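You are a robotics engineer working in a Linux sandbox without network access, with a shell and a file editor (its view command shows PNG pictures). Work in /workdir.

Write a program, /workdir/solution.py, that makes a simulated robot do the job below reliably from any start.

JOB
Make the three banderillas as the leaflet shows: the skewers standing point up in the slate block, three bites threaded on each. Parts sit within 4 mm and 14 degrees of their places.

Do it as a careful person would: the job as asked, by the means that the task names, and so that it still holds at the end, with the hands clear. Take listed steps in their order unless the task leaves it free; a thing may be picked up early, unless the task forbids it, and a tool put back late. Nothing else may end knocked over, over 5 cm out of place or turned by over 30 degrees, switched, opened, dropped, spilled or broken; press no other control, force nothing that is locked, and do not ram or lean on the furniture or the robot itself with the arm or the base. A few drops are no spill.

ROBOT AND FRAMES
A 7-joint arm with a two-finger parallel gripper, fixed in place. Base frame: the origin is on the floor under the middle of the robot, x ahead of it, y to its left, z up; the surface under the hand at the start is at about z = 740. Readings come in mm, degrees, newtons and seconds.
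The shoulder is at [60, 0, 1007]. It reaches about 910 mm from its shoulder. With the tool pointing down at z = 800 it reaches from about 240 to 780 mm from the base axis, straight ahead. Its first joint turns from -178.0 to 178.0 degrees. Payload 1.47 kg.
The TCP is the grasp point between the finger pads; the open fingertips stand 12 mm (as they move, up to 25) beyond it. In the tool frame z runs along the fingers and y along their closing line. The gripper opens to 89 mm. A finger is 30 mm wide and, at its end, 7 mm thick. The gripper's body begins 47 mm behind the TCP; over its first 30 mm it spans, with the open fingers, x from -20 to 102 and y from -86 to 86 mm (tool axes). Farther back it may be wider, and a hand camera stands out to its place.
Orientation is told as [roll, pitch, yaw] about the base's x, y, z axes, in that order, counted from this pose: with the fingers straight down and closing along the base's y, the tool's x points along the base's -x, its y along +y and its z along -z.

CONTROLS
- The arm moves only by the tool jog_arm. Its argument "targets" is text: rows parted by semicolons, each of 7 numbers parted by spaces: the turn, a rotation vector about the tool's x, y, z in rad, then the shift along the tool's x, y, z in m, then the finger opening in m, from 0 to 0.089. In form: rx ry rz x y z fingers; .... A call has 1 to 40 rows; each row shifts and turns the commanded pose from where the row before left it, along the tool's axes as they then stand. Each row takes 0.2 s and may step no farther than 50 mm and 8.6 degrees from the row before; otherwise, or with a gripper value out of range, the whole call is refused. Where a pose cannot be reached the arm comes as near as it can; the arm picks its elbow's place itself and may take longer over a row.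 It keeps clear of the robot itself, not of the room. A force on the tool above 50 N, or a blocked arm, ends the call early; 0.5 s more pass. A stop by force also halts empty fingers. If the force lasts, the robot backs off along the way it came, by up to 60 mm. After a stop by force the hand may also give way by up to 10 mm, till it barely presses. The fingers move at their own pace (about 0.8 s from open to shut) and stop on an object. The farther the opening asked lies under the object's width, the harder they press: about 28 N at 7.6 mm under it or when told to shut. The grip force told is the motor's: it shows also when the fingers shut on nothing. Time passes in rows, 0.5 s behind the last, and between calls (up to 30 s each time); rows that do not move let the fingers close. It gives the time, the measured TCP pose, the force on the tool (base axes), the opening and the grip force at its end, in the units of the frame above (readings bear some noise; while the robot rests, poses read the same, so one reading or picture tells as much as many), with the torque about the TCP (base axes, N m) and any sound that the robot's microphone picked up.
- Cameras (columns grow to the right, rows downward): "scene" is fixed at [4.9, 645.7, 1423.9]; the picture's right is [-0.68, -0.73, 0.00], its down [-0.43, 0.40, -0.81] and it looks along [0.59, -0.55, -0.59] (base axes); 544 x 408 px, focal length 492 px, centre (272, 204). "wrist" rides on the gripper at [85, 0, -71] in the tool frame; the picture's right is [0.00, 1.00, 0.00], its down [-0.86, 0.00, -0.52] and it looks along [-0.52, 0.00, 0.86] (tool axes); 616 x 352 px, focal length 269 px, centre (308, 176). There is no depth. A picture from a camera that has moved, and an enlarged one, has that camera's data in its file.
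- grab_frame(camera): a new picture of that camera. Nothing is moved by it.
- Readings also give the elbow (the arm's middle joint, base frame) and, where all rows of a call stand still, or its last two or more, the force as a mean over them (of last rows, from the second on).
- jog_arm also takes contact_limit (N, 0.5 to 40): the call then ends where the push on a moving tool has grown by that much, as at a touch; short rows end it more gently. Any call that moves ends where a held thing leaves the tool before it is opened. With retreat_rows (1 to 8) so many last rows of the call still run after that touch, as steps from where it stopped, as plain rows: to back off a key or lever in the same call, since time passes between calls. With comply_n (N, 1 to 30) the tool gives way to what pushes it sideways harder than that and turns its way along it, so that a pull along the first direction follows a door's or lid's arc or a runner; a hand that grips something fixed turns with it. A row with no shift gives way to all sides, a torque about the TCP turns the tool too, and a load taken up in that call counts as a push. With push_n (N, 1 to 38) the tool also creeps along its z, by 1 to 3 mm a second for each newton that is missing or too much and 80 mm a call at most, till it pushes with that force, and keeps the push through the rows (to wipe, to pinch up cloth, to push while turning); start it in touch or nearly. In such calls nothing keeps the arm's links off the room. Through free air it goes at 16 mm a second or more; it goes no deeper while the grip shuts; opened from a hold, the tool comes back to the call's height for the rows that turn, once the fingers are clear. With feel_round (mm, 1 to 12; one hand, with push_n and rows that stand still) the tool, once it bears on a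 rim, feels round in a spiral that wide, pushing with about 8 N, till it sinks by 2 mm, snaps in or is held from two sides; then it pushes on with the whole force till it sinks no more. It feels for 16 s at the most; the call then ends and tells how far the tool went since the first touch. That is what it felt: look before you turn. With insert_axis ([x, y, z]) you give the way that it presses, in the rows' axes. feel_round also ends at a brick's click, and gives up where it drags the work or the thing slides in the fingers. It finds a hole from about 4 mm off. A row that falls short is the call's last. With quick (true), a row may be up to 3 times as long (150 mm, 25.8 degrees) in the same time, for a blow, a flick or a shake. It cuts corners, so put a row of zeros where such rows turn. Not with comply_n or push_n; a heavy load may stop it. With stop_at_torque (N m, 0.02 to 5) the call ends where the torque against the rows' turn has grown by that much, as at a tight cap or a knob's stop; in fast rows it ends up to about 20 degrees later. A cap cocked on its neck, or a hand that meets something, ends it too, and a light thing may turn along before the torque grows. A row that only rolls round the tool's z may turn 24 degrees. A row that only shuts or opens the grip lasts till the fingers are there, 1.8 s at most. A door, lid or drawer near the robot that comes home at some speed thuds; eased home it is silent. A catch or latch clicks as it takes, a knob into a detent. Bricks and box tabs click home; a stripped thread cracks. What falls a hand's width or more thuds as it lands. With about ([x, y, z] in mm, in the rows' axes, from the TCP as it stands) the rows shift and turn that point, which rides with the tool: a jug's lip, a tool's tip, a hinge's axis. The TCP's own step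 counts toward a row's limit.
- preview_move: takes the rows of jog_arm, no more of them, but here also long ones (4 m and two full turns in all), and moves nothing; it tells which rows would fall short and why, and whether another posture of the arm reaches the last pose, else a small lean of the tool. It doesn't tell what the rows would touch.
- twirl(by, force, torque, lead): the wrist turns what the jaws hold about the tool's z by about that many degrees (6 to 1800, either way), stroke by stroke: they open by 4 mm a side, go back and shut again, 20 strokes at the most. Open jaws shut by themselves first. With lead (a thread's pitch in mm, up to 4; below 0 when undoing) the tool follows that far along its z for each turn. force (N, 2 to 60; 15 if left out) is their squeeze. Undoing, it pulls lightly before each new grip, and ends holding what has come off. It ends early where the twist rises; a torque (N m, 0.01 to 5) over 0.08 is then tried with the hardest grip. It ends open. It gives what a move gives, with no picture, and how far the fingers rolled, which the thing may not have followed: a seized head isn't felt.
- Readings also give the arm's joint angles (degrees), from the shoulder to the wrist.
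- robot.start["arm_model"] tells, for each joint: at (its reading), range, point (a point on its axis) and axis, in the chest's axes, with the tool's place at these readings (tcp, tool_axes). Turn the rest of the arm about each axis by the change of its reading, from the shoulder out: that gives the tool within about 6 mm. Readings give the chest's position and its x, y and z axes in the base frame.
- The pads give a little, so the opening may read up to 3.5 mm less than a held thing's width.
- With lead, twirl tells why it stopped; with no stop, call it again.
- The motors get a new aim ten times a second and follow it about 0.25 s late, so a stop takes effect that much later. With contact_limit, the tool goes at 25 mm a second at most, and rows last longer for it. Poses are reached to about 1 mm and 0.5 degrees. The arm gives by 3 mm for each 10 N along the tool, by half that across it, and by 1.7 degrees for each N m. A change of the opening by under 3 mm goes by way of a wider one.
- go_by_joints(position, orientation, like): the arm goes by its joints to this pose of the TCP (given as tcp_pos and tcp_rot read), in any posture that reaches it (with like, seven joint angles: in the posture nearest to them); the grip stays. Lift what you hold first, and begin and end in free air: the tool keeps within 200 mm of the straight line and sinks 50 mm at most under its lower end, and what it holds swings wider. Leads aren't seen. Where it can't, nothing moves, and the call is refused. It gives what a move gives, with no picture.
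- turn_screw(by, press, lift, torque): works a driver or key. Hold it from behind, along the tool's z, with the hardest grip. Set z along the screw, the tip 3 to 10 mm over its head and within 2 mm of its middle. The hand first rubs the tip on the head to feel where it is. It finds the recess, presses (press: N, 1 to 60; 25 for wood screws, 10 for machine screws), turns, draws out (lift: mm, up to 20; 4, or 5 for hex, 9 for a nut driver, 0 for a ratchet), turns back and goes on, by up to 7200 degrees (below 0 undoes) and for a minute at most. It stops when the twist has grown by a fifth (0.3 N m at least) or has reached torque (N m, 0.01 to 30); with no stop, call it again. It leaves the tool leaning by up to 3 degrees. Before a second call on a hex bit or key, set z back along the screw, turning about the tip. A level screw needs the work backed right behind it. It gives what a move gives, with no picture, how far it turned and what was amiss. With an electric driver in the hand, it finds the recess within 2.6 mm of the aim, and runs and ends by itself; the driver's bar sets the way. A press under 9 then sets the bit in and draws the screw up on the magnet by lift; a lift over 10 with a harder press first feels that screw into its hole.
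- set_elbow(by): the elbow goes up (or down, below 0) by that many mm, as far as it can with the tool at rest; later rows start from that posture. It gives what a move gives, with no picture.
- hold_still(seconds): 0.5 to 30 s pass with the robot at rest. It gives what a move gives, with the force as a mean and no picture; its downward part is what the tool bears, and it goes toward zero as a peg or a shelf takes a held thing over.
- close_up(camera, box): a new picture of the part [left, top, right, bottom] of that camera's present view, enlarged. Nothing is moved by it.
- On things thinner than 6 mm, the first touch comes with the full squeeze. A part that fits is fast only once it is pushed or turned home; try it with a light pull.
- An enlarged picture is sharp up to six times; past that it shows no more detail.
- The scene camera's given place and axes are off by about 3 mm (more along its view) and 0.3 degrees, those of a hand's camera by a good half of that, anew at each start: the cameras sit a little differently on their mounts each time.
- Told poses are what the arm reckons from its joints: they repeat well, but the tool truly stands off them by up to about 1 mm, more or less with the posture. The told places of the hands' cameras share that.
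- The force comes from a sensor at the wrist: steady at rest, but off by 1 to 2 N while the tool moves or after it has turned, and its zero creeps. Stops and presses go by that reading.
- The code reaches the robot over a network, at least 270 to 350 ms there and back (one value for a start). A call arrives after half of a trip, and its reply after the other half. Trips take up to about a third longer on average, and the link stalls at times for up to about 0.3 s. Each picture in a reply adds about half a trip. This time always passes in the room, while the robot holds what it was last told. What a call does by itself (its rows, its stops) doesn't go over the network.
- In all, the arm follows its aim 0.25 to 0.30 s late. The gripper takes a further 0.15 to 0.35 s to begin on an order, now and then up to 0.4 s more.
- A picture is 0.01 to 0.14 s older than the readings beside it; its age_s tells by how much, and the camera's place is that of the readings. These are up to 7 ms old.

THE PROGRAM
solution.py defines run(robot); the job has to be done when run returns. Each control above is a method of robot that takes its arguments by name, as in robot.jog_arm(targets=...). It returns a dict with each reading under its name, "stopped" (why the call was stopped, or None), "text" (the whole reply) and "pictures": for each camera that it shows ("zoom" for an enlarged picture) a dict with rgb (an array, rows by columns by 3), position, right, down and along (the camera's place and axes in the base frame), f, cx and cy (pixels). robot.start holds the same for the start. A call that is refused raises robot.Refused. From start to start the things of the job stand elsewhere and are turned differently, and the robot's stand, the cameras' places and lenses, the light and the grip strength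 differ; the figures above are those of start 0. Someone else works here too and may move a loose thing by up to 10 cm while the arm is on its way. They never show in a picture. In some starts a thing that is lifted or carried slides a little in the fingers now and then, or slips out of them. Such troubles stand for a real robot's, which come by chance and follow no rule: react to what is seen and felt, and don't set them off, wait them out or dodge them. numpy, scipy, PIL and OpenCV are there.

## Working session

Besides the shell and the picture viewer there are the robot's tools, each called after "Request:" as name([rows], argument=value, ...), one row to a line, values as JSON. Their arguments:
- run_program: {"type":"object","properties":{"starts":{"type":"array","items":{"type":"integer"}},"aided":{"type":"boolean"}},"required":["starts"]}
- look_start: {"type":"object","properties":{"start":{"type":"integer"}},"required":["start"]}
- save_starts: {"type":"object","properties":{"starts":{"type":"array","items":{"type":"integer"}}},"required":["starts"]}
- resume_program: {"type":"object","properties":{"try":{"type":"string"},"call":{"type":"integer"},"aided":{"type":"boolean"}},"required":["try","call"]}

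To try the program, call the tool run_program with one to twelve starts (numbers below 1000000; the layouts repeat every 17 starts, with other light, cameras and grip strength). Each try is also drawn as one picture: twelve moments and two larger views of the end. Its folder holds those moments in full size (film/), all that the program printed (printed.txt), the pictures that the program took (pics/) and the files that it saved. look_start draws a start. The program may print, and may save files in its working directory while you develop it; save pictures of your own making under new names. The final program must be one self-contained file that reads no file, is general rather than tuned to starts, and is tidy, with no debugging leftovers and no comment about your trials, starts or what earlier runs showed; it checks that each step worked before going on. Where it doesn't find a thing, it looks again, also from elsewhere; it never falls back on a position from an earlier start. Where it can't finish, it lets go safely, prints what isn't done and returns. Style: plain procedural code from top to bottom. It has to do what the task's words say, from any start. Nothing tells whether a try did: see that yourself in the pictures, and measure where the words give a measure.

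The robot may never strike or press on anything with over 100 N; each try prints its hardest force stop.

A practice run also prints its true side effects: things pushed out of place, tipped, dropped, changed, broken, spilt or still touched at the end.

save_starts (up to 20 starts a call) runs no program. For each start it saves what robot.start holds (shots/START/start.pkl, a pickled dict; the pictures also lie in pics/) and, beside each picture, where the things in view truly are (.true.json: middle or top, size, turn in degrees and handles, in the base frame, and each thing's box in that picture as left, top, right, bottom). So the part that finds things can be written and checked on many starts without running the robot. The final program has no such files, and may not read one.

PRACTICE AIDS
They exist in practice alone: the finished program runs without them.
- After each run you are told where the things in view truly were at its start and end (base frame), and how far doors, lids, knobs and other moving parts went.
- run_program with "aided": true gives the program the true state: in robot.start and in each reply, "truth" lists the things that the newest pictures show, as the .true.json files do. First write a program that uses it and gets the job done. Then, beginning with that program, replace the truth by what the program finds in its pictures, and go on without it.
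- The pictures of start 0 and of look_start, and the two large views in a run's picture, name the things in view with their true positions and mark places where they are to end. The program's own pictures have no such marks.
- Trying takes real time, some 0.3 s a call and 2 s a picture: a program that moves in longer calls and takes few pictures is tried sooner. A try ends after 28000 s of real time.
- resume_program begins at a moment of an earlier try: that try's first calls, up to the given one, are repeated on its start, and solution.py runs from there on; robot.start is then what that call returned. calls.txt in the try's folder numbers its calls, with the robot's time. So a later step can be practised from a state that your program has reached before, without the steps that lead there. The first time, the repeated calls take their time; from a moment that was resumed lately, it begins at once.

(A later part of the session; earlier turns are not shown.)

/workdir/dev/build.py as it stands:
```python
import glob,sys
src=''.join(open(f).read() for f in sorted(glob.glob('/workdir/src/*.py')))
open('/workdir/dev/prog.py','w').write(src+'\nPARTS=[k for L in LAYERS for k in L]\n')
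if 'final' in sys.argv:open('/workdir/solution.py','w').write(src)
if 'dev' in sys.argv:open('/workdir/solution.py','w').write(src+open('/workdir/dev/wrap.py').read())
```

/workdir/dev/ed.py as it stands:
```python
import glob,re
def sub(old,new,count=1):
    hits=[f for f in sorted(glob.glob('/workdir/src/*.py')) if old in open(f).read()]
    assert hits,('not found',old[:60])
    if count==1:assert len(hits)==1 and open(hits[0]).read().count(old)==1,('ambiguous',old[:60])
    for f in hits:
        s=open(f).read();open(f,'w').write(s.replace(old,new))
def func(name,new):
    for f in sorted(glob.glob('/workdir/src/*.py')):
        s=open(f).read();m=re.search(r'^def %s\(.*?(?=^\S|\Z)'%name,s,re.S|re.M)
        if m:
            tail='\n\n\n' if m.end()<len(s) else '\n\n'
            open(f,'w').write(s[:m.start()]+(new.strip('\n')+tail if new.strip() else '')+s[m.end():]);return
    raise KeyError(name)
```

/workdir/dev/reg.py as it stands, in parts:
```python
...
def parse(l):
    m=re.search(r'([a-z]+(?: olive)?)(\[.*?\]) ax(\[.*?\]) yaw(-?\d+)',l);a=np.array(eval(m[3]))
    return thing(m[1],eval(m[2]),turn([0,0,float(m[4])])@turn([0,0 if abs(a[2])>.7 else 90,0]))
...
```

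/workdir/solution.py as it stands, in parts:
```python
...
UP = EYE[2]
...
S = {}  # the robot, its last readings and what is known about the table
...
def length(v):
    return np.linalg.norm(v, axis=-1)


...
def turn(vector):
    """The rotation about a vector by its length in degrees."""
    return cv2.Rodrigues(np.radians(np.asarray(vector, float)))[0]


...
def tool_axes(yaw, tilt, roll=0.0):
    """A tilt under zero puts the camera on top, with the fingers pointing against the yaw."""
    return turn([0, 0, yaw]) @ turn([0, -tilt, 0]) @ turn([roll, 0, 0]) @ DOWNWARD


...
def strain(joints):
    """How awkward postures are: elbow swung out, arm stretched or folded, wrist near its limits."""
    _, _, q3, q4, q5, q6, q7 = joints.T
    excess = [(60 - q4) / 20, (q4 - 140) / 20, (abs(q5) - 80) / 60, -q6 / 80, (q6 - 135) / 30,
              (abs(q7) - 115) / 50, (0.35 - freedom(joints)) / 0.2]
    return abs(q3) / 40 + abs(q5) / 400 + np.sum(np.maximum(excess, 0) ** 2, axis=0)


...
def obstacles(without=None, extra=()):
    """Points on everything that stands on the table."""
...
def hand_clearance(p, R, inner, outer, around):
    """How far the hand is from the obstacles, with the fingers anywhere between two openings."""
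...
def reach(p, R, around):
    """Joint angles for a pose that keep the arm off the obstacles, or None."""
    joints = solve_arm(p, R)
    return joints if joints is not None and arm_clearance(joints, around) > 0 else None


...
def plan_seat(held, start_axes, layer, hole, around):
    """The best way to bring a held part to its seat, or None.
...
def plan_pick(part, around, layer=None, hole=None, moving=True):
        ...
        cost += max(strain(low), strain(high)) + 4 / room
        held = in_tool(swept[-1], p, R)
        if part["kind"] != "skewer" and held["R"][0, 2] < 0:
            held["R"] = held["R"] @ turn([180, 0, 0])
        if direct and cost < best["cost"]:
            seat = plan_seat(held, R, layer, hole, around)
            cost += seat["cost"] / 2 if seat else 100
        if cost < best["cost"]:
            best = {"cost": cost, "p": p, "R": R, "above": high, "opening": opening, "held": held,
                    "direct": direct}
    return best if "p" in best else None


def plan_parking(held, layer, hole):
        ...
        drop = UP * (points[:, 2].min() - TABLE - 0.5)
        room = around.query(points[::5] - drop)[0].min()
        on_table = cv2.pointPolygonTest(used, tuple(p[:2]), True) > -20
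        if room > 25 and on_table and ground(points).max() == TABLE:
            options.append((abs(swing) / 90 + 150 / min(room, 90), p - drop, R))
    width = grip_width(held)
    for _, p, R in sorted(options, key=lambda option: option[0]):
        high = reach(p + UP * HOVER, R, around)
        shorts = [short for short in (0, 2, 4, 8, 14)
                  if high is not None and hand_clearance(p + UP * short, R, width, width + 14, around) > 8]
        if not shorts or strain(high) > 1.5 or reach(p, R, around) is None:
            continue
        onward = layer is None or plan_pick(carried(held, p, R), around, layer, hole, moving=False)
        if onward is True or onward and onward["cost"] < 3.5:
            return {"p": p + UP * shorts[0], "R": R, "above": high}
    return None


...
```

```bash
cd /workdir && cat src/e_task.py
```

```text
# ---------------------------------------------------------------- looking

def take_frame():
    return make_view(S["robot"].grab_frame(camera="wrist")["pictures"]["wrist"])


def take_zoom(frame, points, margin):
    """An enlarged picture of the part of a frame that holds these points and a margin round them."""
    pixels, depth = project(frame, np.atleast_2d(points))
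    whole = np.array(frame["free"].shape[::-1], float)
    needed = np.ptp(pixels, axis=0) + 2 * margin * frame["f"] / depth.mean()
    half = whole / 2 * np.clip((needed / whole).max(), 1 / 6, 1)
    middle = np.clip((pixels.min(0) + pixels.max(0)) / 2, half, whole - half)
    reply = S["robot"].close_up(camera="wrist", box=np.r_[middle - half, middle + half].tolist())
    return make_view(reply["pictures"]["zoom"])


def update_slate(frame):
    """Measure the block anew; if it is not where it was, seek it nearby. False if it is not seen."""
    old = dict(S["slate"], p=np.r_[S["slate"]["p"][:2], TABLE + SIZE["slate"][2] / 2])
    hiding = seated_parts() + ([carried(S["held"], S["p"], S["R"])] if S["held"] else [])
    view = dict(frame, free=frame["free"] * (1 - silhouette(frame, hiding, 3)))
    slate = fit([view], old, (2, 2, 0.3, 0, 0, 1))
    if slate["match"] < 0.5:
        found = find_slabs([view], "slate", 1)
        if not found or found[0]["match"] < 0.6 or length(found[0]["p"] - old["p"]) > 150:
            return False
        slate = found[0]
        if slate["R"][:, 0] @ old["R"][:, 0] < 0:
            slate["R"] = slate["R"] @ turn([0, 0, 180])
    S["slate"] = slate
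    return True


def forget(part):
    S["loose"] = [other for other in S["loose"] if length(other["p"] - part["p"]) > 11]


def take_up(zoom, spot, kinds):
    """Add the part that shows at a spot to the loose ones and give it; None if there is none."""
    part = max((identify(zoom, kind, spot) for kind in kinds), key=lambda part: part["merit"])
    if part["merit"] < 0.55:
        return None
    forget(part)
    S["loose"].append(part)
    return part


def update_loose(frame):
    """Forget the loose parts that are gone from their places and take up the new ones in a frame."""
    def still_there(part):
        shown = presence(frame, part)
        return shown is None or shown > 0.3

    S["loose"] = [part for part in S["loose"] if still_there(part)]
    for spot, kinds in likely_spots(frame, S["leaflet"] + seated_parts() + S["loose"])[:24]:
        if sample(frame, silhouette(frame, S["loose"], 1), spot[None])[0] < 0.5:
            take_up(take_zoom(frame, spot, 110 if kinds[0] == "skewer" else 35), spot, kinds)


def calibrate():
    """Find how the camera sits on its mount, if the fingertips show plainly from here."""
    set_fingers(50)
    error = camera_error(take_zoom(take_frame(), S["p"] + 15 * S["R"][:, 2], 26))
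    if error is not None:
        S["camera shift"] = error


def survey():
    """Look the table over from high up, if need be twice. False if the block is not found."""
    frames = []
    for radius, height, tilt in ((400, 320, -45), (350, 340, -30)):
        postures = [survey_posture(bearing, radius, height, tilt) for bearing in (15, 45, -15)]
        for joints in postures:
            if not take_posture(joints):
                jog([arm_pose(joints)[:2]])
            if not S["camera shift"].any():
                calibrate()
            frames.append(take_frame())
        S["leaflet"] = S["leaflet"] or find_leaflet(frames)
        S["boards"] = find_slabs(frames, "board", 3)
        S["slate"] = next(iter(find_slabs(frames, "slate", 1)), None)
        if S["slate"] and S["leaflet"]:
            break
    if S["slate"] is None:
        return False
    for joints in postures[2], postures[0], postures[1]:
        travel(joints)
        update_loose(take_frame())
    return True


def loose_of(kind):
    return [part for part in S["loose"] if part["kind"] == kind]


def search(kind):
    """Look from one place after another till a loose part of this kind is known."""
    rounds = ((400, 320, -45), (310, 280, -20), (520, 300, -50))
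    for (radius, height, tilt), bearing in itertools.product(rounds, (0, -30, 30, 60)):
        joints = survey_posture(bearing, radius, height, tilt)
        if loose_of(kind):
            break
        if joints is not None and room_at(joints, obstacles()) > 20 and travel(joints):
            update_loose(take_frame())
    return bool(loose_of(kind))


def look_at(point, attempt):
    """Bring the camera over a point, from another side at each attempt, and update what is there."""
    bearing = heading(point - SHOULDER) + (0, 6, -6)[attempt % 3]
    radius, around = length((point - SHOULDER)[:2]), obstacles()
    for back in range(70 if attempt % 6 < 3 else 150, 400, 40):
        back = min(back, radius - 370)
        joints = survey_posture(bearing, radius - back, 200, -16 - back / 7)
        if joints is None or joints[3] < 55 or strain(joints) > 1.5 or room_at(joints, around) <= 20:
            continue
        drift = abs(S["joints"] - joints).max() if travel(joints) else 0
        if drift > 60:
            unwind()
            travel(joints)
        elif drift > 25:
            take_posture(joints)
        break
    frame = take_frame()
    update_loose(frame)
    return frame


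def look_closely(frame, part):
    """Measure a loose part anew and make sure of its kind. None if no such part is there."""
    forget(part)
    seen = take_up(take_zoom(frame, points_of([part]), 15), part["p"], KINDS)
    return seen if seen and seen["kind"] == part["kind"] else None


def held_skewer(views, part):
    """The pose of the held skewer, which may have slid or swung between the pads."""
    pieces = PIECES["skewer"] + [rectangle(*np.array(SIZE["skewer"]) / 2, 5)]
    fits = []
    for along, across, pitch in itertools.product((0, -5, 5, -10), (0, -4, 4), (0, -12, 12, -24, 24)):
        R = turn(S["R"][:, 1] * pitch) @ part["R"]
        grip = part["p"] + part["R"][:, 2] * 12 + np.cross(R[:, 2], S["R"][:, 1]) * across
        guess = dict(thing("skewer", grip + R[:, 2] * (along - 12), R), pieces=pieces)
        fits.append(fit(views, guess, (2, 1, 2, 0.7, 8, 0.7), S["R"], (3, 3, 2, 1.2, 0.8)))
        if fits[0]["match"] > 0.68:
            break
    return max(fits, key=lambda seen: seen["match"] - length(seen["p"] - part["p"]) / 200)


def held_bite(view, part):
    """The pose of the held bite: the mouth of its hole is found first, then the outline round it."""
    kind, half, closing = part["kind"], SIZE[part["kind"]][2] / 2, S["R"][:, 1]
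    swung = [dict(part, R=turn(closing * pitch) @ part["R"]) for pitch in (0, -30, 30)]
    mouth, plain = max((find_hole(view, guess, 8) for guess in swung), key=lambda found: found[1])
    rolls, firmness = (range(-9, 10, 3), 0.04) if kind in BARREL_END else ((0,), 0.12)
    guesses = []
    for pitch in range(-40, 41, 2):
        pitched = turn(closing * pitch) @ part["R"]
        middle, fitting = find_hole(view, thing(kind, mouth - pitched[:, 2] * half, pitched), 1)
        ray = unit(middle - view["at"])
        for roll, deeper in itertools.product(rolls, range(-6, 9, 2)):
            R = turn(np.cross(closing, pitched[:, 2]) * roll) @ pitched
            depth = (part["p"] + R[:, 2] * half - view["at"]) @ ray + deeper
            guess = thing(kind, view["at"] + ray * depth - R[:, 2] * half, R)
            guess["match"] = sharpness(view, guess)
            guess["merit"] = (guess["match"] + 0.3 * fitting
                              - firmness * np.log1p(np.hypot(pitch, roll) / 3)
                              - 0.03 * np.log1p(length(guess["p"] - part["p"])))
            guesses.append(guess)
    return max(guesses, key=lambda guess: guess["merit"]) if plain > 0.3 else dict(part, match=0.0)


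def measure_held(frame):
    """Find how the held part sits in the fingers now. False if it is not seen well."""
    part = carried(S["held"], S["p"], S["R"])
    zoom = take_zoom(frame, pieces_of(part)[0], 10)
    if part["kind"] == "skewer":
        seen, enough = held_skewer([zoom, frame], part), 0.3
    else:
        seen, enough = held_bite(zoom, carried(S["gripped"], S["p"], S["R"])), 0.5
    if seen["match"] > enough:
        S["held"] = in_tool(seen, S["p"], S["R"])
    return seen["match"] > enough


def find_point(view, skewer):
    """A standing skewer, shifted so that its point lies where the picture shows it."""
    shaft = PIECES["skewer"][1]
    top = dict(skewer, pieces=[shaft[shaft[:, 2] > POINT - 25]])
    for span in (np.arange(-6, 6.1, 0.5), np.arange(-0.4, 0.5, 0.2)):
        guesses = [dict(top, p=top["p"] + [x, y, 0]) for x in span for y in span]
        top = max(guesses, key=lambda guess: sharpness(view, guess))
    return dict(top, match=sharpness(view, top))


def sight_skewer(hole):
    """Move the held bite aside to see the skewer's point under it. Gives the skewer, or None."""
    skewer, (p, R) = seat_of(0, hole), S["aim"]
    asides = sorted((p + side * R[:, 1] for side in (60, -60)), key=lambda to: length(to - S["slate"]["p"]))
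    for aside in reversed(asides):
        joints = next(postures_along([(aside, R)]))
        easy = joints[3] > 45 and freedom(joints) > 0.1 and length(arm_pose(joints)[0] - aside) < 1
        if easy and room_at(joints, obstacles()) > 8 and jog([(aside, R)], step=15):
            seen = find_point(take_zoom(take_frame(), skewer["p"] + UP * POINT, 15), skewer)
            jog([(p, R)], step=15)
            return seen if seen["match"] > 0.5 else None
    return None


def seen_seated(frame, layer, hole):
    """The part at a seat, with how high and how askew it sits, or None if none shows there."""
    seat = seat_of(layer, hole)
    kind, lifts = seat["kind"], [0, 7]
    views = [take_zoom(frame, pieces_of(seat)[0], 14)]
    if kind == "skewer":
        handle, shaft = PIECES[kind]
        seat["pieces"] = [handle[handle[:, 2] > 0], shaft]
        views.append(frame)
        lifts.append(HOLE_DEPTH)
    yaws = (0, 20, -20, 45) if kind == "cheese" else (0,)
    fits = [fit(views, dict(seat, p=seat["p"] + UP * lift, R=turn([0, 0, yaw]) @ seat["R"]),
                (0.5, 0.5, 2, 0, 0, 12 * (kind == "cheese")), reaches=(3, 2, 1.2, 0.8))
            for yaw in yaws for lift in lifts]
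    seen = max(fits, key=lambda part: part["match"] - min(length(part["p"] - seat["p"]), 7) / 100)
    seen["high"] = seen["p"][2] - seat["p"][2]
    seen["askew"] = abs((heading(seen["R"][:, 0] @ seat["R"]) + 45) % 90 - 45)
    return seen if seen["match"] > 0.35 and seen["high"] < 15 else None


def inspect_block():
    """Look at the block from the side and count what sits at each hole. False if it is not seen."""
    around, postures = obstacles(), []
    for side, swing, (back, tilt) in itertools.product((90, 270), range(-40, 41, 20),
                                                       ((160, -62), (125, -55))):
        yaw = heading(S["slate"]["R"][:, 0]) + side + swing
        joints = reach(S["slate"]["p"] + turn([0, 0, yaw]) @ [back, 0, 130], tool_axes(yaw, tilt), around)
        if joints is not None and room_at(joints, around) > 20:
            postures.append((strain(joints) + abs(swing) / 40 - back / 100, joints))
    if not postures or not travel(min(postures, key=lambda option: option[0])[1]):
        return False
    frame = take_frame()
    if not update_slate(frame):
        return False
    for hole, count in enumerate(S["built"]):
        layers = range(min(count, len(LAYERS) - 1), -1, -1)
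        S["built"][hole] = next((layer + 1 for layer in layers if seen_seated(frame, layer, hole)), 0)
    return True


# ---------------------------------------------------------------- handling

def still_held():
    """Whether the fingers still have the part. If not, it is to be sought under the hand."""
    if S["held"] and abs(S["width"] - grip_width(S["held"])) > 5.5:
        S["lost at"] = carried(S["held"], S["p"], S["R"])["p"]
        S["held"] = None
    return S["held"] is not None


def pick(part, plan):
    """Take a loose part with a planned grip, after a last look from just over it."""
    S["opening"] = plan["opening"]
    S["misses"].append((part["p"], plan["R"]))
    if not travel(plan["above"], HOVER):
        return False
    frame = take_frame()
    seen = fit([take_zoom(frame, points_of([part]), 10)], part, (5, 5, 0, 0, 0, 4))
    if seen["match"] < 0.22 or length(seen["p"] - part["p"]) > 5:
        S["misses"].pop()
        return False
    p, R = plan["p"] + seen["p"] - part["p"], plan["R"]
    if not jog([(p + UP * (HOVER - 8), R)]):
        return False
    jog([(p, R)], step=4, contact_limit=5)
    if S["p"][2] > p[2] + 2.5:
        rise(p[2] + HOVER - S["p"][2])
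        return False
    width = grip_width(plan["held"])
    set_fingers(width - 9)
    if abs(S["width"] - width) > 3.5:
        set_fingers(plan["opening"])
        rise(HOVER)
        return False
    forget(part)
    S.update({"held": plan["held"], "gripped": plan["held"], "up in tool": R[2]})
    rise(HOVER)
    return still_held()


def let_go(clear_by):
    set_fingers(S["width"] + 10)
    S["held"] = None
    rise(clear_by)


def park(layer=None, hole=None):
    """Put the held part down on a free spot of the table."""
    measure_held(take_frame())
    plan = plan_parking(S["held"], layer, hole) or plan_parking(S["held"], None, None)
    if plan and travel(plan["above"], HOVER) and still_held():
        jog([(plan["p"], plan["R"])], step=4, contact_limit=4)
    elif still_held():
        jog([(S["p"] - UP * (S["p"][2] - TABLE), S["R"])], step=4, contact_limit=4)
    if still_held():
        S["loose"].append(carried(S["held"], S["p"], S["R"]))
        let_go(HOVER)


def line_up(layer, hole):
    """Carry the held part over its seat and measure both there. Gives the plan, or None."""
    inspected = False
    for _ in range(5):
        plan = still_held() and plan_seat(S["held"], S["R"], layer, hole, obstacles())
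        if not plan or S["built"][hole] != layer:
            return None
        planned = seat_pose(S["held"], layer, hole, plan["yaw"])
        dip = entry_height(layer, hole) + 20 - plan["short"]
        if not travel(plan["above"], dip) or not still_held():
            return None
        frame = take_frame()
        if not measure_held(frame):
            return None
        if not update_slate(frame) and not inspected:
            inspected = inspect_block()
            continue
        p, R = seat_pose(S["held"], layer, hole, plan["yaw"])
        if length(p - planned[0]) < 4 and length(turn_vector(R.T @ planned[1])) < 5:
            return dict(plan, p=p, R=R)
    return None


def lower_onto_seat(layer, hole):
    """Lower the held part onto its seat; if it meets a rim, look again and try to each side."""
    tight = LAYERS[layer][hole] in SQUARE
    nudge = 1.8 if tight else 2.5
    for attempt, (ahead, aside) in enumerate(((0, 0), (0, 0), (1, 0), (-1, 0), (0, 1), (0, -1))):
        plan, sighted = line_up(layer, hole), None
        if plan and layer > 0 and (tight or attempt):
            sighted = sight_skewer(hole)
            plan = line_up(layer, hole)
        if plan is None:
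            return False
        R, entry = plan["R"], entry_height(layer, hole)
        p = plan["p"] + nudge * (ahead * np.cross(R[:, 1], UP) + aside * R[:, 1])
        if sighted:
            p += (sighted["p"] - seat_of(0, hole)["p"]) * [1, 1, 0]
        if jog([(p + UP * (entry + 14), R), (p + UP * (entry + 4), R)], step=4, contact_limit=4):
            if layer == 0:
                wiggle = [(p + turn([0, 0, 60 * k]) @ [1, 0, entry + 1 - k / 4], R) for k in range(26)]
                jog(wiggle + [(p + UP * plan["short"], R)], step=2, contact_limit=12)
            elif jog([(p + UP * (entry - 10), R)], step=2, contact_limit=4):
                jog([(p + UP * plan["short"], R)], step=5, contact_limit=6)
        if still_held() and S["p"][2] < p[2] + entry - (6 if layer == 0 else 12):
            return True
        rise(p[2] + entry + 20 - S["p"][2])
    return False


def release_at_seat(layer, hole):
    """Let go and see that the part sits home and square; if not, take hold of it once more."""
    width = SIZE[LAYERS[layer][hole]][0]
    S["held"] = None
    for attempt in range(3):
        if attempt:
            set_fingers(width - 4)
        set_fingers(width + 10)
        seen = seen_seated(take_frame(), layer, hole)
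        home = seen is not None and seen["askew"] < 8 and seen["high"] < 4
        if home or seen is None:
            break
    rise(seat_of(0, hole)["p"][2] + POINT + 45 - S["p"][2])
    return home


def square_up(layer, hole):
    """Turn a threaded cube square to the block by closing the fingers on it."""
    cube, R = seat_of(layer, hole), tool_axes(heading(S["slate"]["R"][:, 0]), -40)
    held = in_tool(cube, grip_position(cube, R, 36, 0, True), R)
    plan = plan_seat(held, S["R"], layer, hole, obstacles(without=cube))
    S["opening"] = 36
    if plan and travel(plan["above"], entry_height(layer, hole) + 20):
        p, R = seat_pose(held, layer, hole, plan["yaw"])
        jog([(p + UP * plan["short"], R)], step=5, contact_limit=4)
        release_at_seat(layer, hole)


def add_part(layer, hole, attempt):
    """One attempt at bringing a part to its seat, or at making that possible."""
    kind = LAYERS[layer][hole]
    if S["lost at"] is not None:
        look_at(S["lost at"], 0)
        S["lost at"] = None
    if not search(kind):
        return
    spot = max(loose_of(kind), key=lambda part: length(part["p"] - SHOULDER))["p"]
    frame = look_at(spot, attempt)
    part = min(loose_of(kind), key=lambda part: length(part["p"] - spot), default=None)
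    if part is None or length(part["p"] - spot) > 40:
        return
    part = look_closely(frame, part)
    if part is None:
        return
    plan = plan_pick(part, obstacles(without=part), layer, hole)
    if make_room(part, plan) or plan is None or not pick(part, plan):
        return
    if plan["direct"] and lower_onto_seat(layer, hole) and release_at_seat(layer, hole):
        S["built"][hole] += 1
        return
    if still_held():
        park(layer, hole)
    if plan["direct"] and inspect_block() and S["built"][hole] > layer and kind == "cheese":
        square_up(layer, hole)


def make_room(part, plan):
    """If a part's best grip is poor, move away a neighbour that is easier to take. True if tried."""
    def distance(other):
        return length(points_of([other]) - part["p"]).min()

    if plan and plan["cost"] < 6.5:
        return False
    for other in sorted(S["loose"], key=distance):
        if other is not part and distance(other) < (40 if plan else 150):
            moving = plan_pick(other, obstacles(without=other))
            if moving and (plan is None or moving["cost"] < plan["cost"]):
                if pick(other, moving):
                    park()
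                return True
    return False


def build():
    """Work through the leaflet's steps till they are seen to be done or one cannot be."""
    steps = [(layer, hole) for layer in range(len(LAYERS)) for hole in hole_order(layer)]
    attempts = dict.fromkeys(steps, 0)

    def next_step():
        return next(((layer, hole) for layer, hole in steps if S["built"][hole] <= layer), None)

    step = next_step()
    while step and attempts[step] < 14:
        add_part(*step, attempts[step])
        attempts[step] += 1
        if not next_step():
            inspect_block()
        step = next_step()


def run(robot):
    S.clear()
    S.update({"robot": robot, "cast": None, "camera shift": np.zeros(3), "slate": None, "boards": [],
              "leaflet": [], "loose": [], "built": [0, 0, 0], "held": None, "lost at": None,
              "misses": []})
    note(robot.start)
    S.update(aim=(S["p"], S["R"]), opening=min(S["width"], 89))
    if not survey():
        print("Not done: the slate block was not found.")
        return
    build()
    rise(max(TABLE + 220 - S["p"][2], 0))
    for hole, count in enumerate(S["built"]):
        if count < len(LAYERS):
            missing = ", ".join(kinds[hole] for kinds in LAYERS[count:])
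            print("Not done: banderilla %d lacks: %s." % (hole + 1, missing))
```

```bash
cd /workdir && python dev/build.py && awk 'length>105{print FILENAME":"FNR": "length": "$0}' src/*.py; python - <<'E'
import ast,re,glob
src=''.join(open(f).read() for f in sorted(glob.glob('src/*.py')))
t=ast.parse(src)
names=[n.name for n in t.body if isinstance(n,ast.FunctionDef)]
for n in t.body:
    if isinstance(n,ast.Assign):
        for x in ast.walk(n.targets[0]):
            if isinstance(x,ast.Name):names.append(x.id)
for n in names:
    if len(re.findall(r'\b'+n+r'\b',src))<2:print('unused',n)
for f in ast.walk(t):
    if isinstance(f,ast.FunctionDef):
        st={x.id for x in ast.walk(f) if isinstance(x,ast.Name) and isinstance(x.ctx,ast.Store)}|{a.arg for a in f.args.args}
        ld={x.id for x in ast.walk(f) if isinstance(x,ast.Name) and isinstance(x.ctx,ast.Load)}
        u=st-ld-{'_'}
        if u:print(f.name,u)
E
cat dev/wrap.py | head -80; ls keep
```

```text
src/d_plan.py:69: 108:         plans = [plan_seat(held, R, 0, hole, obstacles(extra=standing[:k])) for k, hole in enumerate(order)]
src/d_plan.py:141: 107:         room, opening = max((min(hand_clearance(p, R, width, span + 2 * gap, around), gap), span + 2 * gap)
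src/d_plan.py:183: 107:                   if high is not None and hand_clearance(p + UP * short, R, width, width + 14, around) > 8]
src/e_task.py:201: 108:     asides = sorted((p + side * R[:, 1] for side in (60, -60)), key=lambda to: length(to - S["slate"]["p"]))
src/e_task.py:238: 106:         joints = reach(S["slate"]["p"] + turn([0, 0, yaw]) @ [back, 0, 130], tool_axes(yaw, tilt), around)
unused run


# ---- development wrapper
import sys;sys.path.insert(0,'/workdir/dev')
import trace_
run=trace_.wrap(globals())
v1.py
v2.py
```

```bash
cd /workdir && python - <<'E'
import sys;sys.path.insert(0,'dev')
from ed import *
sub('''        plans = [plan_seat(held, R, 0, hole, obstacles(extra=standing[:k])) for k, hole in enumerate(order)]
''','''        plans = [plan_seat(held, R, 0, hole, obstacles(extra=standing[:k]))
                 for k, hole in enumerate(order)]
''')
sub('''        room, opening = max((min(hand_clearance(p, R, width, span + 2 * gap, around), gap), span + 2 * gap)
                            for gap in (2.5, 4, 7))
''','''        room, gap = max((min(hand_clearance(p, R, width, span + 2 * gap, around), gap), gap)
                        for gap in (2.5, 4, 7))
''')
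sub('''            best = {"cost": cost, "p": p, "R": R, "above": high, "opening": opening, "held": held,
                    "direct": direct}
''','''            best = {"cost": cost, "p": p, "R": R, "above": high, "opening": span + 2 * gap,
                    "held": held, "direct": direct}
''')
sub('''        shorts = [short for short in (0, 2, 4, 8, 14)
                  if high is not None and hand_clearance(p + UP * short, R, width, width + 14, around) > 8]
        if not shorts or strain(high) > 1.5 or reach(p, R, around) is None:
''','''        shorts = [short for short in (0, 2, 4, 8, 14)
                  if hand_clearance(p + UP * short, R, width, width + 14, around) > 8]
        if not shorts or high is None or strain(high) > 1.5 or reach(p, R, around) is None:
''')
sub('''    asides = sorted((p + side * R[:, 1] for side in (60, -60)), key=lambda to: length(to - S["slate"]["p"]))
    for aside in reversed(asides):
''','''    asides = [p + side * R[:, 1] for side in (-60, 60)]
    for aside in sorted(asides, key=lambda place: -length(place - S["slate"]["p"])):
''')
sub('''        joints = reach(S["slate"]["p"] + turn([0, 0, yaw]) @ [back, 0, 130], tool_axes(yaw, tilt), around)
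''','''        p = S["slate"]["p"] + turn([0, 0, yaw]) @ [back, 0, 130]
        joints = reach(p, tool_axes(yaw, tilt), around)
''')
E
python dev/build.py final && cp solution.py keep/v3.py && awk 'length>105' solution.py; grep -n "import\|open(" solution.py; tail -5 solution.py; wc -l solution.py; time python dev/fake.py 0 5 9 2>&1 | tail -12
```

```text
7:import itertools
9:import cv2
10:import numpy as np
11:from scipy.spatial import cKDTree
12:from scipy.spatial.transform import Rotation
    rise(max(TABLE + 220 - S["p"][2], 0))
    for hole, count in enumerate(S["built"]):
        if count < len(LAYERS):
            missing = ", ".join(kinds[hole] for kinds in LAYERS[count:])
            print("Not done: banderilla %d lacks: %s." % (hole + 1, missing))
1499 solution.py
0 [4, 4, 4] 18 [0.15 0.23 0.26 0.34]
5 [4, 4, 4] 13 [0.18 0.31 0.34 0.38]
9 [4, 4, 4] 22 [0.17 0.18 0.2  0.22]
real	0m53.615s
user	0m53.697s
sys	0m0.072s
```

Request:
run_program(starts=[1003,1004,1005,1006,1007,1008,1009,1010,1011,1012,1013,1014])

```text
start 1003: the program ran to its end; ended at 618 s after 310 calls; force stops 0; side effects: none; picture: runs/029_start1003/film.png
truly, at the start (base frame, mm): slate block middle [412.0, 88.0, 756.0], turned 147.0 degrees; skewer middle [666.0, 247.0, 746.0], turned 87.0 degrees; cheese cube middle [671.0, 378.0, 750.0], turned 39.0 degrees; cherry pepper middle [458.0, 381.0, 760.0], turned 58.0 degrees; green olive middle [582.0, 116.0, 753.0], turned -57.0 degrees; skewer middle [755.0, -63.0, 746.0], turned 111.0 degrees; chorizo piece middle [888.0, -94.0, 749.0], turned 174.0 degrees; cocktail onion middle [711.0, 190.0, 749.0], turned 10.0 degrees; black olive middle [660.0, -332.0, 751.0], turned -42.0 degrees; skewer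 middle [709.0, -227.0, 746.0], turned 82.0 degrees; cheese cube middle [616.0, 51.0, 750.0], turned 89.0 degrees; cherry pepper middle [492.0, -94.0, 750.0], turned 55.0 degrees; green olive middle [534.0, -343.0, 753.0], turned 166.0 degrees; small board middle [595.0, -180.0, 745.0], turned -90.0 degrees
truly, at the end (base frame, mm): slate block middle [412.0, 88.0, 756.0], turned 147.0 degrees; skewer middle [345.0, 131.0, 814.0], turned -123.0 degrees; cheese cube middle [480.0, 45.0, 798.0], turned 57.0 degrees; cherry pepper middle [480.0, 46.0, 818.0], turned 163.0 degrees; green olive middle [344.0, 131.0, 842.0], turned -75.0 degrees; skewer middle [412.0, 88.0, 814.0], turned -122.0 degrees; chorizo piece middle [412.0, 88.0, 797.0], turned 72.0 degrees; cocktail onion middle [412.0, 88.0, 815.0], turned -35.0 degrees; black olive middle [412.0, 87.0, 836.0], turned -50.0 degrees; skewer middle [480.0, 45.0, 814.0], turned -123.0 degrees; cheese cube middle [344.0, 131.0, 798.0], turned 58.0 degrees; cherry pepper middle [343.0, 131.0, 818.0], turned 51.0 degrees; green olive middle [479.0, 44.0, 842.0], turned 163.0 degrees; small board middle [495.0, 344.0, 745.0], turned -109.0 degrees

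start 1004: the program ran to its end; ended at 624 s after 314 calls; force stops 0; side effects: none; picture: runs/029_start1004/film.png
truly, at the start (base frame, mm): slate block middle [597.0, 128.0, 756.0], turned -25.0 degrees; skewer middle [698.0, 437.0, 746.0], turned 74.0 degrees; cheese cube middle [396.0, 193.0, 750.0], turned -130.0 degrees; cherry pepper middle [535.0, 506.0, 760.0], turned 13.0 degrees; green olive middle [360.0, 323.0, 753.0], turned -108.0 degrees; skewer middle [810.0, -1.0, 746.0], turned 88.0 degrees; chorizo piece middle [624.0, 286.0, 749.0], turned 27.0 degrees; cocktail onion middle [425.0, 252.0, 749.0], turned 46.0 degrees; black olive middle [742.0, 249.0, 751.0], turned 9.0 degrees; skewer middle [699.0, -116.0, 746.0], turned 74.0 degrees; cheese cube middle [885.0, -5.0, 750.0], turned 12.0 degrees; cherry pepper middle [703.0, -15.0, 750.0], turned -117.0 degrees; green olive middle [495.0, 298.0, 753.0], turned -148.0 degrees; small board middle [545.0, 491.0, 745.0], turned -89.0 degrees
truly, at the end (base frame, mm): slate block middle [597.0, 128.0, 756.0], turned -25.0 degrees; skewer middle [670.0, 93.0, 814.0], turned 64.0 degrees; cheese cube middle [524.0, 162.0, 798.0], turned -25.0 degrees; cherry pepper middle [670.0, 93.0, 818.0], turned -26.0 degrees; green olive middle [526.0, 162.0, 842.0], turned -147.0 degrees; skewer middle [597.0, 128.0, 814.0], turned 64.0 degrees; chorizo piece middle [598.0, 128.0, 797.0], turned 65.0 degrees; cocktail onion middle [598.0, 127.0, 815.0], turned 23.0 degrees; black olive middle [598.0, 128.0, 836.0], turned 15.0 degrees; skewer middle [525.0, 162.0, 814.0], turned 66.0 degrees; cheese cube middle [670.0, 93.0, 798.0], turned 65.0 degrees; cherry pepper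 middle [525.0, 162.0, 818.0], turned -48.0 degrees; green olive middle [671.0, 93.0, 842.0], turned -131.0 degrees; small board middle [595.0, -80.0, 745.0], turned -90.0 degrees

start 1005: the program ran to its end; ended at 616 s after 308 calls; force stops 0; side effects: none; picture: runs/029_start1005/film.png
truly, at the start (base frame, mm): slate block middle [422.0, 177.0, 756.0], turned -28.0 degrees; skewer middle [688.0, 405.0, 746.0], turned 92.0 degrees; cheese cube middle [588.0, 534.0, 760.0], turned -74.0 degrees; cherry pepper middle [687.0, 71.0, 750.0], turned -137.0 degrees; green olive middle [601.0, 437.0, 763.0], turned 28.0 degrees; skewer middle [746.0, -74.0, 746.0], turned 95.0 degrees; chorizo piece middle [448.0, -114.0, 759.0], turned 153.0 degrees; cocktail onion middle [693.0, 202.0, 749.0], turned -155.0 degrees; black olive middle [651.0, -156.0, 751.0], turned 1.0 degrees; skewer middle [710.0, -101.0, 746.0], turned 90.0 degrees; cheese cube middle [638.0, 129.0, 750.0], turned 92.0 degrees; cherry pepper middle [800.0, -20.0, 750.0], turned -151.0 degrees; green olive middle [683.0, 251.0, 753.0], turned -123.0 degrees; small board middle [503.0, -104.0, 745.0], turned -104.0 degrees
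truly, at the end (base frame, mm): slate block middle [422.0, 177.0, 756.0], turned -28.0 degrees; skewer middle [492.0, 139.0, 814.0], turned -118.0 degrees; cheese cube middle [492.0, 139.0, 798.0], turned -28.0 degrees; cherry pepper middle [350.0, 214.0, 818.0], turned -153.0 degrees; green olive middle [351.0, 215.0, 842.0], turned -18.0 degrees; skewer middle [421.0, 177.0, 814.0], turned -118.0 degrees; chorizo piece middle [420.0, 177.0, 797.0], turned 155.0 degrees; cocktail onion middle [421.0, 177.0, 815.0], turned -173.0 degrees; black olive middle [421.0, 178.0, 836.0], turned 4.0 degrees; skewer middle [351.0, 214.0, 814.0], turned -118.0 degrees; cheese cube middle [351.0, 214.0, 798.0], turned 62.0 degrees; cherry pepper middle [492.0, 139.0, 818.0], turned -80.0 degrees; green olive middle [493.0, 139.0, 842.0], turned -126.0 degrees; small board middle [503.0, -104.0, 745.0], turned -104.0 degrees

start 1006: the program ran to its end; ended at 569 s after 308 calls; force stops 0; side effects: none; picture: runs/029_start1006/film.png
truly, at the start (base frame, mm): slate block middle [548.0, -29.0, 756.0], turned -99.0 degrees; skewer middle [699.0, 243.0, 746.0], turned 85.0 degrees; cheese cube middle [692.0, 9.0, 750.0], turned -2.0 degrees; cherry pepper middle [754.0, 198.0, 750.0], turned 157.0 degrees; green olive middle [434.0, 63.0, 753.0], turned 58.0 degrees; skewer middle [751.0, -217.0, 746.0], turned 81.0 degrees; chorizo piece middle [644.0, 35.0, 749.0], turned -125.0 degrees; cocktail onion middle [729.0, 55.0, 749.0], turned -85.0 degrees; black olive middle [659.0, -73.0, 751.0], turned 30.0 degrees; skewer middle [670.0, -345.0, 746.0], turned 83.0 degrees; cheese cube middle [636.0, -305.0, 751.0], turned 139.0 degrees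; cherry pepper middle [742.0, -87.0, 750.0], turned -53.0 degrees; green olive middle [721.0, -216.0, 750.0], turned 9.0 degrees; small board middle [539.0, -303.0, 745.0], turned -67.0 degrees
truly, at the end (base frame, mm): slate block middle [548.0, -29.0, 756.0], turned -99.0 degrees; skewer middle [548.0, -29.0, 814.0], turned -98.0 degrees; cheese cube middle [560.0, 50.0, 798.0], turned -99.0 degrees; cherry pepper middle [536.0, -108.0, 818.0], turned 149.0 degrees; green olive middle [560.0, 50.0, 842.0], turned 78.0 degrees; skewer middle [536.0, -108.0, 814.0], turned -99.0 degrees; chorizo piece middle [547.0, -30.0, 797.0], turned 168.0 degrees; cocktail onion middle [547.0, -29.0, 815.0], turned -137.0 degrees; black olive middle [547.0, -29.0, 836.0], turned 88.0 degrees; skewer middle [560.0, 50.0, 814.0], turned -99.0 degrees; cheese cube middle [536.0, -108.0, 798.0], turned -9.0 degrees; cherry pepper middle [560.0, 50.0, 818.0], turned 13.0 degrees; green olive middle [536.0, -107.0, 842.0], turned -44.0 degrees; small board middle [595.0, 240.0, 745.0], turned -90.0 degrees; small board middle [539.0, -303.0, 745.0], turned -67.0 degrees; leaflet middle [891.0, -7.0, 873.0], turned -89.0 degrees

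start 1007: the program ran to its end; ended at 556 s after 299 calls; force stops 0; side effects: none; picture: runs/029_start1007/film.png
truly, at the start (base frame, mm): slate block middle [520.0, 277.0, 756.0], turned -88.0 degrees; skewer middle [682.0, 503.0, 746.0], turned 95.0 degrees; cheese cube middle [687.0, 293.0, 750.0], turned -21.0 degrees; cherry pepper middle [630.0, 299.0, 750.0], turned -54.0 degrees; green olive middle [485.0, 494.0, 763.0], turned -116.0 degrees; skewer middle [760.0, -26.0, 746.0], turned 102.0 degrees; chorizo piece middle [504.0, 16.0, 759.0], turned -114.0 degrees; cocktail onion middle [444.0, 215.0, 749.0], turned -7.0 degrees; black olive middle [694.0, 244.0, 751.0], turned 163.0 degrees; skewer middle [694.0, -43.0, 746.0], turned 112.0 degrees; cheese cube middle [642.0, 185.0, 750.0], turned 135.0 degrees; cherry pepper middle [726.0, -67.0, 750.0], turned -49.0 degrees; green olive middle [765.0, 137.0, 753.0], turned -121.0 degrees; small board middle [539.0, -9.0, 745.0], turned -101.0 degrees
truly, at the end (base frame, mm): slate block middle [520.0, 277.0, 756.0], turned -88.0 degrees; skewer middle [524.0, 196.0, 814.0], turned 2.0 degrees; cheese cube middle [524.0, 196.0, 798.0], turned 2.0 degrees; cherry pepper middle [518.0, 357.0, 818.0], turned -5.0 degrees; green olive middle [518.0, 357.0, 842.0], turned -111.0 degrees; skewer middle [521.0, 277.0, 814.0], turned 2.0 degrees; chorizo piece middle [520.0, 277.0, 797.0], turned -110.0 degrees; cocktail onion middle [520.0, 277.0, 815.0], turned 22.0 degrees; black olive middle [520.0, 277.0, 836.0], turned -171.0 degrees; skewer middle [517.0, 357.0, 814.0], turned 3.0 degrees; cheese cube middle [517.0, 356.0, 798.0], turned 92.0 degrees; cherry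 pepper middle [524.0, 196.0, 818.0], turned -110.0 degrees; green olive middle [524.0, 196.0, 842.0], turned -89.0 degrees; small board middle [538.0, 525.0, 745.0], turned -83.0 degrees; small board middle [539.0, -9.0, 745.0], turned -101.0 degrees

start 1008: the program ran to its end; ended at 598 s after 316 calls; force stops 0; side effects: none; picture: runs/029_start1008/film.png
truly, at the start (base frame, mm): slate block middle [470.0, 21.0, 756.0], turned -166.0 degrees; skewer middle [720.0, 264.0, 746.0], turned 99.0 degrees; cheese cube middle [678.0, 309.0, 750.0], turned -24.0 degrees; cherry pepper middle [732.0, 103.0, 750.0], turned -24.0 degrees; green olive middle [448.0, 125.0, 753.0], turned -89.0 degrees; skewer middle [758.0, -140.0, 746.0], turned 97.0 degrees; chorizo piece middle [543.0, -371.0, 749.0], turned 26.0 degrees; cocktail onion middle [563.0, 148.0, 749.0], turned -140.0 degrees; black olive middle [453.0, -95.0, 751.0], turned 12.0 degrees; skewer middle [700.0, -173.0, 746.0], turned 93.0 degrees; cheese cube middle [630.0, 47.0, 750.0], turned 118.0 degrees; cherry pepper middle [777.0, -263.0, 750.0], turned -85.0 degrees; green olive middle [663.0, -13.0, 753.0], turned -110.0 degrees; small board middle [595.0, -180.0, 745.0], turned -90.0 degrees
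truly, at the end (base frame, mm): slate block middle [470.0, 21.0, 756.0], turned -166.0 degrees; skewer middle [469.0, 21.0, 814.0], turned -76.0 degrees; cheese cube middle [392.0, 2.0, 798.0], turned 104.0 degrees; cherry pepper middle [548.0, 41.0, 818.0], turned -22.0 degrees; green olive middle [548.0, 41.0, 842.0], turned -90.0 degrees; skewer middle [547.0, 41.0, 814.0], turned -76.0 degrees; chorizo piece middle [470.0, 21.0, 797.0], turned -7.0 degrees; cocktail onion middle [470.0, 21.0, 815.0], turned -139.0 degrees; black olive middle [469.0, 20.0, 836.0], turned 37.0 degrees; skewer middle [392.0, 1.0, 814.0], turned -76.0 degrees; cheese cube middle [548.0, 41.0, 798.0], turned 104.0 degrees; cherry pepper middle [392.0, 2.0, 818.0], turned -103.0 degrees; green olive middle [391.0, 0.0, 842.0], turned 46.0 degrees; small board middle [595.0, -180.0, 745.0], turned -90.0 degrees

start 1009: the program ran to its end; ended at 584 s after 308 calls; force stops 0; side effects: none; picture: runs/029_start1009/film.png
truly, at the start (base frame, mm): slate block middle [567.0, 23.0, 756.0], turned 1.0 degrees; skewer middle [762.0, 333.0, 746.0], turned 81.0 degrees; cheese cube middle [622.0, 449.0, 760.0], turned -82.0 degrees; cherry pepper middle [338.0, 221.0, 750.0], turned 45.0 degrees; green olive middle [673.0, 542.0, 753.0], turned -63.0 degrees; skewer middle [752.0, -33.0, 746.0], turned 83.0 degrees; chorizo piece middle [399.0, 179.0, 749.0], turned -142.0 degrees; cocktail onion middle [724.0, 223.0, 749.0], turned 62.0 degrees; black olive middle [627.0, 164.0, 751.0], turned 95.0 degrees; skewer middle [678.0, -182.0, 746.0], turned 88.0 degrees; cheese cube middle [626.0, 218.0, 750.0], turned -172.0 degrees; cherry pepper middle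 [838.0, -105.0, 750.0], turned 69.0 degrees; green olive middle [598.0, -98.0, 763.0], turned -68.0 degrees; small board middle [573.0, 365.0, 745.0], turned -84.0 degrees
truly, at the end (base frame, mm): slate block middle [567.0, 23.0, 756.0], turned 1.0 degrees; skewer middle [487.0, 21.0, 814.0], turned -87.0 degrees; cheese cube middle [487.0, 22.0, 798.0], turned -89.0 degrees; cherry pepper middle [648.0, 25.0, 818.0], turned -3.0 degrees; green olive middle [487.0, 21.0, 842.0], turned -36.0 degrees; skewer middle [647.0, 25.0, 814.0], turned -89.0 degrees; chorizo piece middle [568.0, 22.0, 797.0], turned -159.0 degrees; cocktail onion middle [568.0, 23.0, 815.0], turned 69.0 degrees; black olive middle [568.0, 23.0, 836.0], turned 159.0 degrees; skewer middle [567.0, 23.0, 814.0], turned -88.0 degrees; cheese cube middle [648.0, 26.0, 798.0], turned -179.0 degrees; cherry pepper middle [487.0, 21.0, 818.0], turned 112.0 degrees; green olive middle [649.0, 25.0, 842.0], turned -150.0 degrees; small board middle [573.0, 365.0, 745.0], turned -84.0 degrees; leaflet middle [907.0, 183.0, 873.0], turned -93.0 degrees; small board middle [546.0, -135.0, 745.0], turned -97.0 degrees

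start 1010: the program ran to its end; ended at 608 s after 303 calls; force stops 0; side effects: none; picture: runs/029_start1010/film.png
truly, at the start (base frame, mm): slate block middle [423.0, 152.0, 756.0], turned 145.0 degrees; skewer middle [599.0, 309.0, 746.0], turned 82.0 degrees; cheese cube middle [541.0, 450.0, 751.0], turned -56.0 degrees; cherry pepper middle [670.0, 357.0, 750.0], turned -163.0 degrees; green olive middle [613.0, 623.0, 753.0], turned 121.0 degrees; skewer middle [783.0, -46.0, 746.0], turned 90.0 degrees; chorizo piece middle [720.0, 144.0, 749.0], turned -76.0 degrees; cocktail onion middle [576.0, 54.0, 749.0], turned 76.0 degrees; black olive middle [783.0, 100.0, 751.0], turned -151.0 degrees; skewer middle [742.0, -109.0, 746.0], turned 94.0 degrees; cheese cube middle [654.0, 136.0, 750.0], turned 115.0 degrees; cherry pepper middle [832.0, -72.0, 750.0], turned 57.0 degrees; green olive middle [736.0, 30.0, 753.0], turned -134.0 degrees
truly, at the end (base frame, mm): slate block middle [423.0, 152.0, 756.0], turned 145.0 degrees; skewer middle [357.0, 197.0, 814.0], turned -124.0 degrees; cheese cube middle [490.0, 107.0, 798.0], turned -124.0 degrees; cherry pepper middle [358.0, 196.0, 818.0], turned 118.0 degrees; green olive middle [489.0, 107.0, 842.0], turned 116.0 degrees; skewer middle [489.0, 107.0, 814.0], turned -125.0 degrees; chorizo piece middle [423.0, 151.0, 797.0], turned -93.0 degrees; cocktail onion middle [423.0, 152.0, 815.0], turned 66.0 degrees; black olive middle [423.0, 151.0, 836.0], turned -127.0 degrees; skewer middle [423.0, 152.0, 814.0], turned -125.0 degrees; cheese cube middle [357.0, 197.0, 798.0], turned 55.0 degrees; cherry pepper middle [490.0, 107.0, 818.0], turned 137.0 degrees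; green olive middle [357.0, 197.0, 842.0], turned -124.0 degrees; small board middle [465.0, 482.0, 745.0], turned -112.0 degrees; small board middle [595.0, -80.0, 745.0], turned -90.0 degrees

start 1011: the program ran to its end; ended at 653 s after 322 calls; force stops 0; side effects: none; picture: runs/029_start1011/film.png
truly, at the start (base frame, mm): slate block middle [445.0, 49.0, 756.0], turned -95.0 degrees; skewer middle [700.0, 278.0, 746.0], turned 100.0 degrees; cheese cube middle [610.0, 240.0, 750.0], turned -171.0 degrees; cherry pepper middle [573.0, 411.0, 760.0], turned 109.0 degrees; green olive middle [461.0, 385.0, 753.0], turned -34.0 degrees; skewer middle [812.0, -88.0, 746.0], turned 121.0 degrees; chorizo piece middle [791.0, 47.0, 749.0], turned -39.0 degrees; cocktail onion middle [634.0, 376.0, 759.0], turned 51.0 degrees; black olive middle [507.0, -175.0, 749.0], turned 83.0 degrees; skewer middle [709.0, -71.0, 746.0], turned 102.0 degrees; cheese cube middle [717.0, 99.0, 750.0], turned 114.0 degrees; cherry pepper middle [605.0, 101.0, 750.0], turned -166.0 degrees; green olive middle [726.0, 153.0, 753.0], turned 24.0 degrees; small board middle [593.0, -110.0, 745.0], turned -88.0 degrees
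truly, at the end (base frame, mm): slate block middle [445.0, 49.0, 756.0], turned -95.0 degrees; skewer middle [439.0, -31.0, 814.0], turned -97.0 degrees; cheese cube middle [452.0, 128.0, 798.0], turned 175.0 degrees; cherry pepper middle [438.0, -31.0, 818.0], turned 100.0 degrees; green olive middle [452.0, 130.0, 842.0], turned -42.0 degrees; skewer middle [453.0, 129.0, 814.0], turned 175.0 degrees; chorizo piece middle [446.0, 49.0, 797.0], turned -73.0 degrees; cocktail onion middle [445.0, 49.0, 815.0], turned 43.0 degrees; black olive middle [445.0, 49.0, 836.0], turned 165.0 degrees; skewer middle [446.0, 49.0, 814.0], turned 175.0 degrees; cheese cube middle [439.0, -31.0, 798.0], turned -95.0 degrees; cherry pepper middle [453.0, 128.0, 818.0], turned -115.0 degrees; green olive middle [439.0, -31.0, 842.0], turned 48.0 degrees; small board middle [593.0, -110.0, 745.0], turned -88.0 degrees

start 1012: the program ran to its end; ended at 646 s after 336 calls; force stops 0; side effects: none; picture: runs/029_start1012/film.png
truly, at the start (base frame, mm): slate block middle [453.0, 137.0, 756.0], turned -65.0 degrees; skewer middle [737.0, 332.0, 746.0], turned 79.0 degrees; cheese cube middle [484.0, 401.0, 760.0], turned -150.0 degrees; cherry pepper middle [418.0, 435.0, 750.0], turned 180.0 degrees; green olive middle [665.0, 301.0, 753.0], turned 142.0 degrees; skewer middle [782.0, -154.0, 746.0], turned 103.0 degrees; chorizo piece middle [486.0, -96.0, 749.0], turned 35.0 degrees; cocktail onion middle [728.0, 147.0, 749.0], turned 176.0 degrees; black olive middle [853.0, -103.0, 751.0], turned -13.0 degrees; skewer middle [719.0, -68.0, 746.0], turned 88.0 degrees; cheese cube middle [754.0, -152.0, 751.0], turned 155.0 degrees; cherry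 pepper middle [641.0, -276.0, 750.0], turned 43.0 degrees; green olive middle [692.0, -154.0, 750.0], turned 161.0 degrees; small board middle [526.0, 441.0, 745.0], turned -67.0 degrees
truly, at the end (base frame, mm): slate block middle [453.0, 137.0, 756.0], turned -65.0 degrees; skewer middle [487.0, 65.0, 814.0], turned 113.0 degrees; cheese cube middle [420.0, 211.0, 798.0], turned 114.0 degrees; cherry pepper middle [420.0, 210.0, 818.0], turned 174.0 degrees; green olive middle [487.0, 64.0, 842.0], turned 92.0 degrees; skewer middle [420.0, 210.0, 814.0], turned -66.0 degrees; chorizo piece middle [454.0, 137.0, 797.0], turned 32.0 degrees; cocktail onion middle [453.0, 137.0, 815.0], turned 156.0 degrees; black olive middle [453.0, 137.0, 836.0], turned 31.0 degrees; skewer middle [453.0, 137.0, 814.0], turned -65.0 degrees; cheese cube middle [486.0, 64.0, 798.0], turned 114.0 degrees; cherry pepper middle [487.0, 64.0, 818.0], turned 38.0 degrees; green olive middle [420.0, 209.0, 842.0], turned 110.0 degrees; small board middle [595.0, -130.0, 745.0], turned -90.0 degrees

start 1013: the program ran to its end; ended at 572 s after 310 calls; force stops 0; side effects: none; picture: runs/029_start1013/film.png
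truly, at the start (base frame, mm): slate block middle [639.0, 73.0, 756.0], turned -48.0 degrees; skewer middle [690.0, 276.0, 746.0], turned 89.0 degrees; cheese cube middle [456.0, 266.0, 750.0], turned -137.0 degrees; cherry pepper middle [427.0, 154.0, 750.0], turned -43.0 degrees; green olive middle [476.0, 321.0, 753.0], turned -172.0 degrees; skewer middle [742.0, -132.0, 746.0], turned 96.0 degrees; chorizo piece middle [818.0, -73.0, 749.0], turned -64.0 degrees; cocktail onion middle [748.0, 287.0, 749.0], turned 145.0 degrees; black olive middle [587.0, -93.0, 761.0], turned 164.0 degrees; skewer middle [691.0, -217.0, 746.0], turned 83.0 degrees; cheese cube middle [468.0, -160.0, 750.0], turned 30.0 degrees; cherry pepper middle [385.0, 26.0, 750.0], turned 73.0 degrees; green olive middle [668.0, -71.0, 753.0], turned 84.0 degrees; small board middle [595.0, -180.0, 745.0], turned -90.0 degrees; small board middle [595.0, 340.0, 745.0], turned -90.0 degrees
truly, at the end (base frame, mm): slate block middle [639.0, 73.0, 756.0], turned -48.0 degrees; skewer middle [639.0, 73.0, 814.0], turned -48.0 degrees; cheese cube middle [693.0, 13.0, 798.0], turned 132.0 degrees; cherry pepper middle [693.0, 13.0, 818.0], turned -91.0 degrees; green olive middle [585.0, 134.0, 842.0], turned -160.0 degrees; skewer middle [585.0, 133.0, 814.0], turned 42.0 degrees; chorizo piece middle [639.0, 74.0, 797.0], turned -53.0 degrees; cocktail onion middle [639.0, 73.0, 815.0], turned 176.0 degrees; black olive middle [640.0, 72.0, 836.0], turned 141.0 degrees; skewer middle [692.0, 14.0, 814.0], turned 42.0 degrees; cheese cube middle [585.0, 133.0, 798.0], turned 42.0 degrees; cherry pepper middle [586.0, 134.0, 818.0], turned 26.0 degrees; green olive middle [693.0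, 12.0, 842.0], turned 79.0 degrees; small board middle [595.0, -180.0, 745.0], turned -90.0 degrees; leaflet middle [881.0, 195.0, 873.0], turned -92.0 degrees

start 1014: the program ran to its end; ended at 600 s after 313 calls; force stops 0; side effects: none; picture: runs/029_start1014/film.png
truly, at the start (base frame, mm): slate block middle [476.0, 76.0, 756.0], turned -113.0 degrees; skewer middle [698.0, 298.0, 746.0], turned 92.0 degrees; cheese cube middle [741.0, 225.0, 750.0], turned 136.0 degrees; cherry pepper middle [495.0, 413.0, 760.0], turned 61.0 degrees; green olive middle [525.0, 273.0, 763.0], turned -30.0 degrees; skewer middle [739.0, -179.0, 746.0], turned 88.0 degrees; chorizo piece middle [520.0, -233.0, 759.0], turned 115.0 degrees; cocktail onion middle [619.0, 88.0, 749.0], turned 124.0 degrees; black olive middle [784.0, -215.0, 751.0], turned -51.0 degrees; skewer middle [643.0, -116.0, 746.0], turned 118.0 degrees; cheese cube middle [746.0, 8.0, 750.0], turned 155.0 degrees; cherry pepper middle [815.0, -132.0, 750.0], turned 18.0 degrees; green olive middle [689.0, -2.0, 753.0], turned -89.0 degrees; small board middle [569.0, 341.0, 745.0], turned -76.0 degrees
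truly, at the end (base frame, mm): slate block middle [476.0, 76.0, 756.0], turned -113.0 degrees; skewer middle [445.0, 3.0, 814.0], turned 157.0 degrees; cheese cube middle [445.0, 3.0, 798.0], turned -23.0 degrees; cherry pepper middle [508.0, 150.0, 818.0], turned 13.0 degrees; green olive middle [509.0, 150.0, 842.0], turned 9.0 degrees; skewer middle [508.0, 149.0, 814.0], turned -23.0 degrees; chorizo piece middle [477.0, 76.0, 797.0], turned 105.0 degrees; cocktail onion middle [476.0, 76.0, 815.0], turned 149.0 degrees; black olive middle [475.0, 76.0, 836.0], turned -68.0 degrees; skewer middle [476.0, 76.0, 814.0], turned 159.0 degrees; cheese cube middle [508.0, 149.0, 798.0], turned 67.0 degrees; cherry pepper middle [445.0, 3.0, 818.0], turned -9.0 degrees; green olive middle [444.0, 3.0, 842.0], turned -84.0 degrees; small board middle [569.0, 341.0, 745.0], turned -76.0 degrees
```

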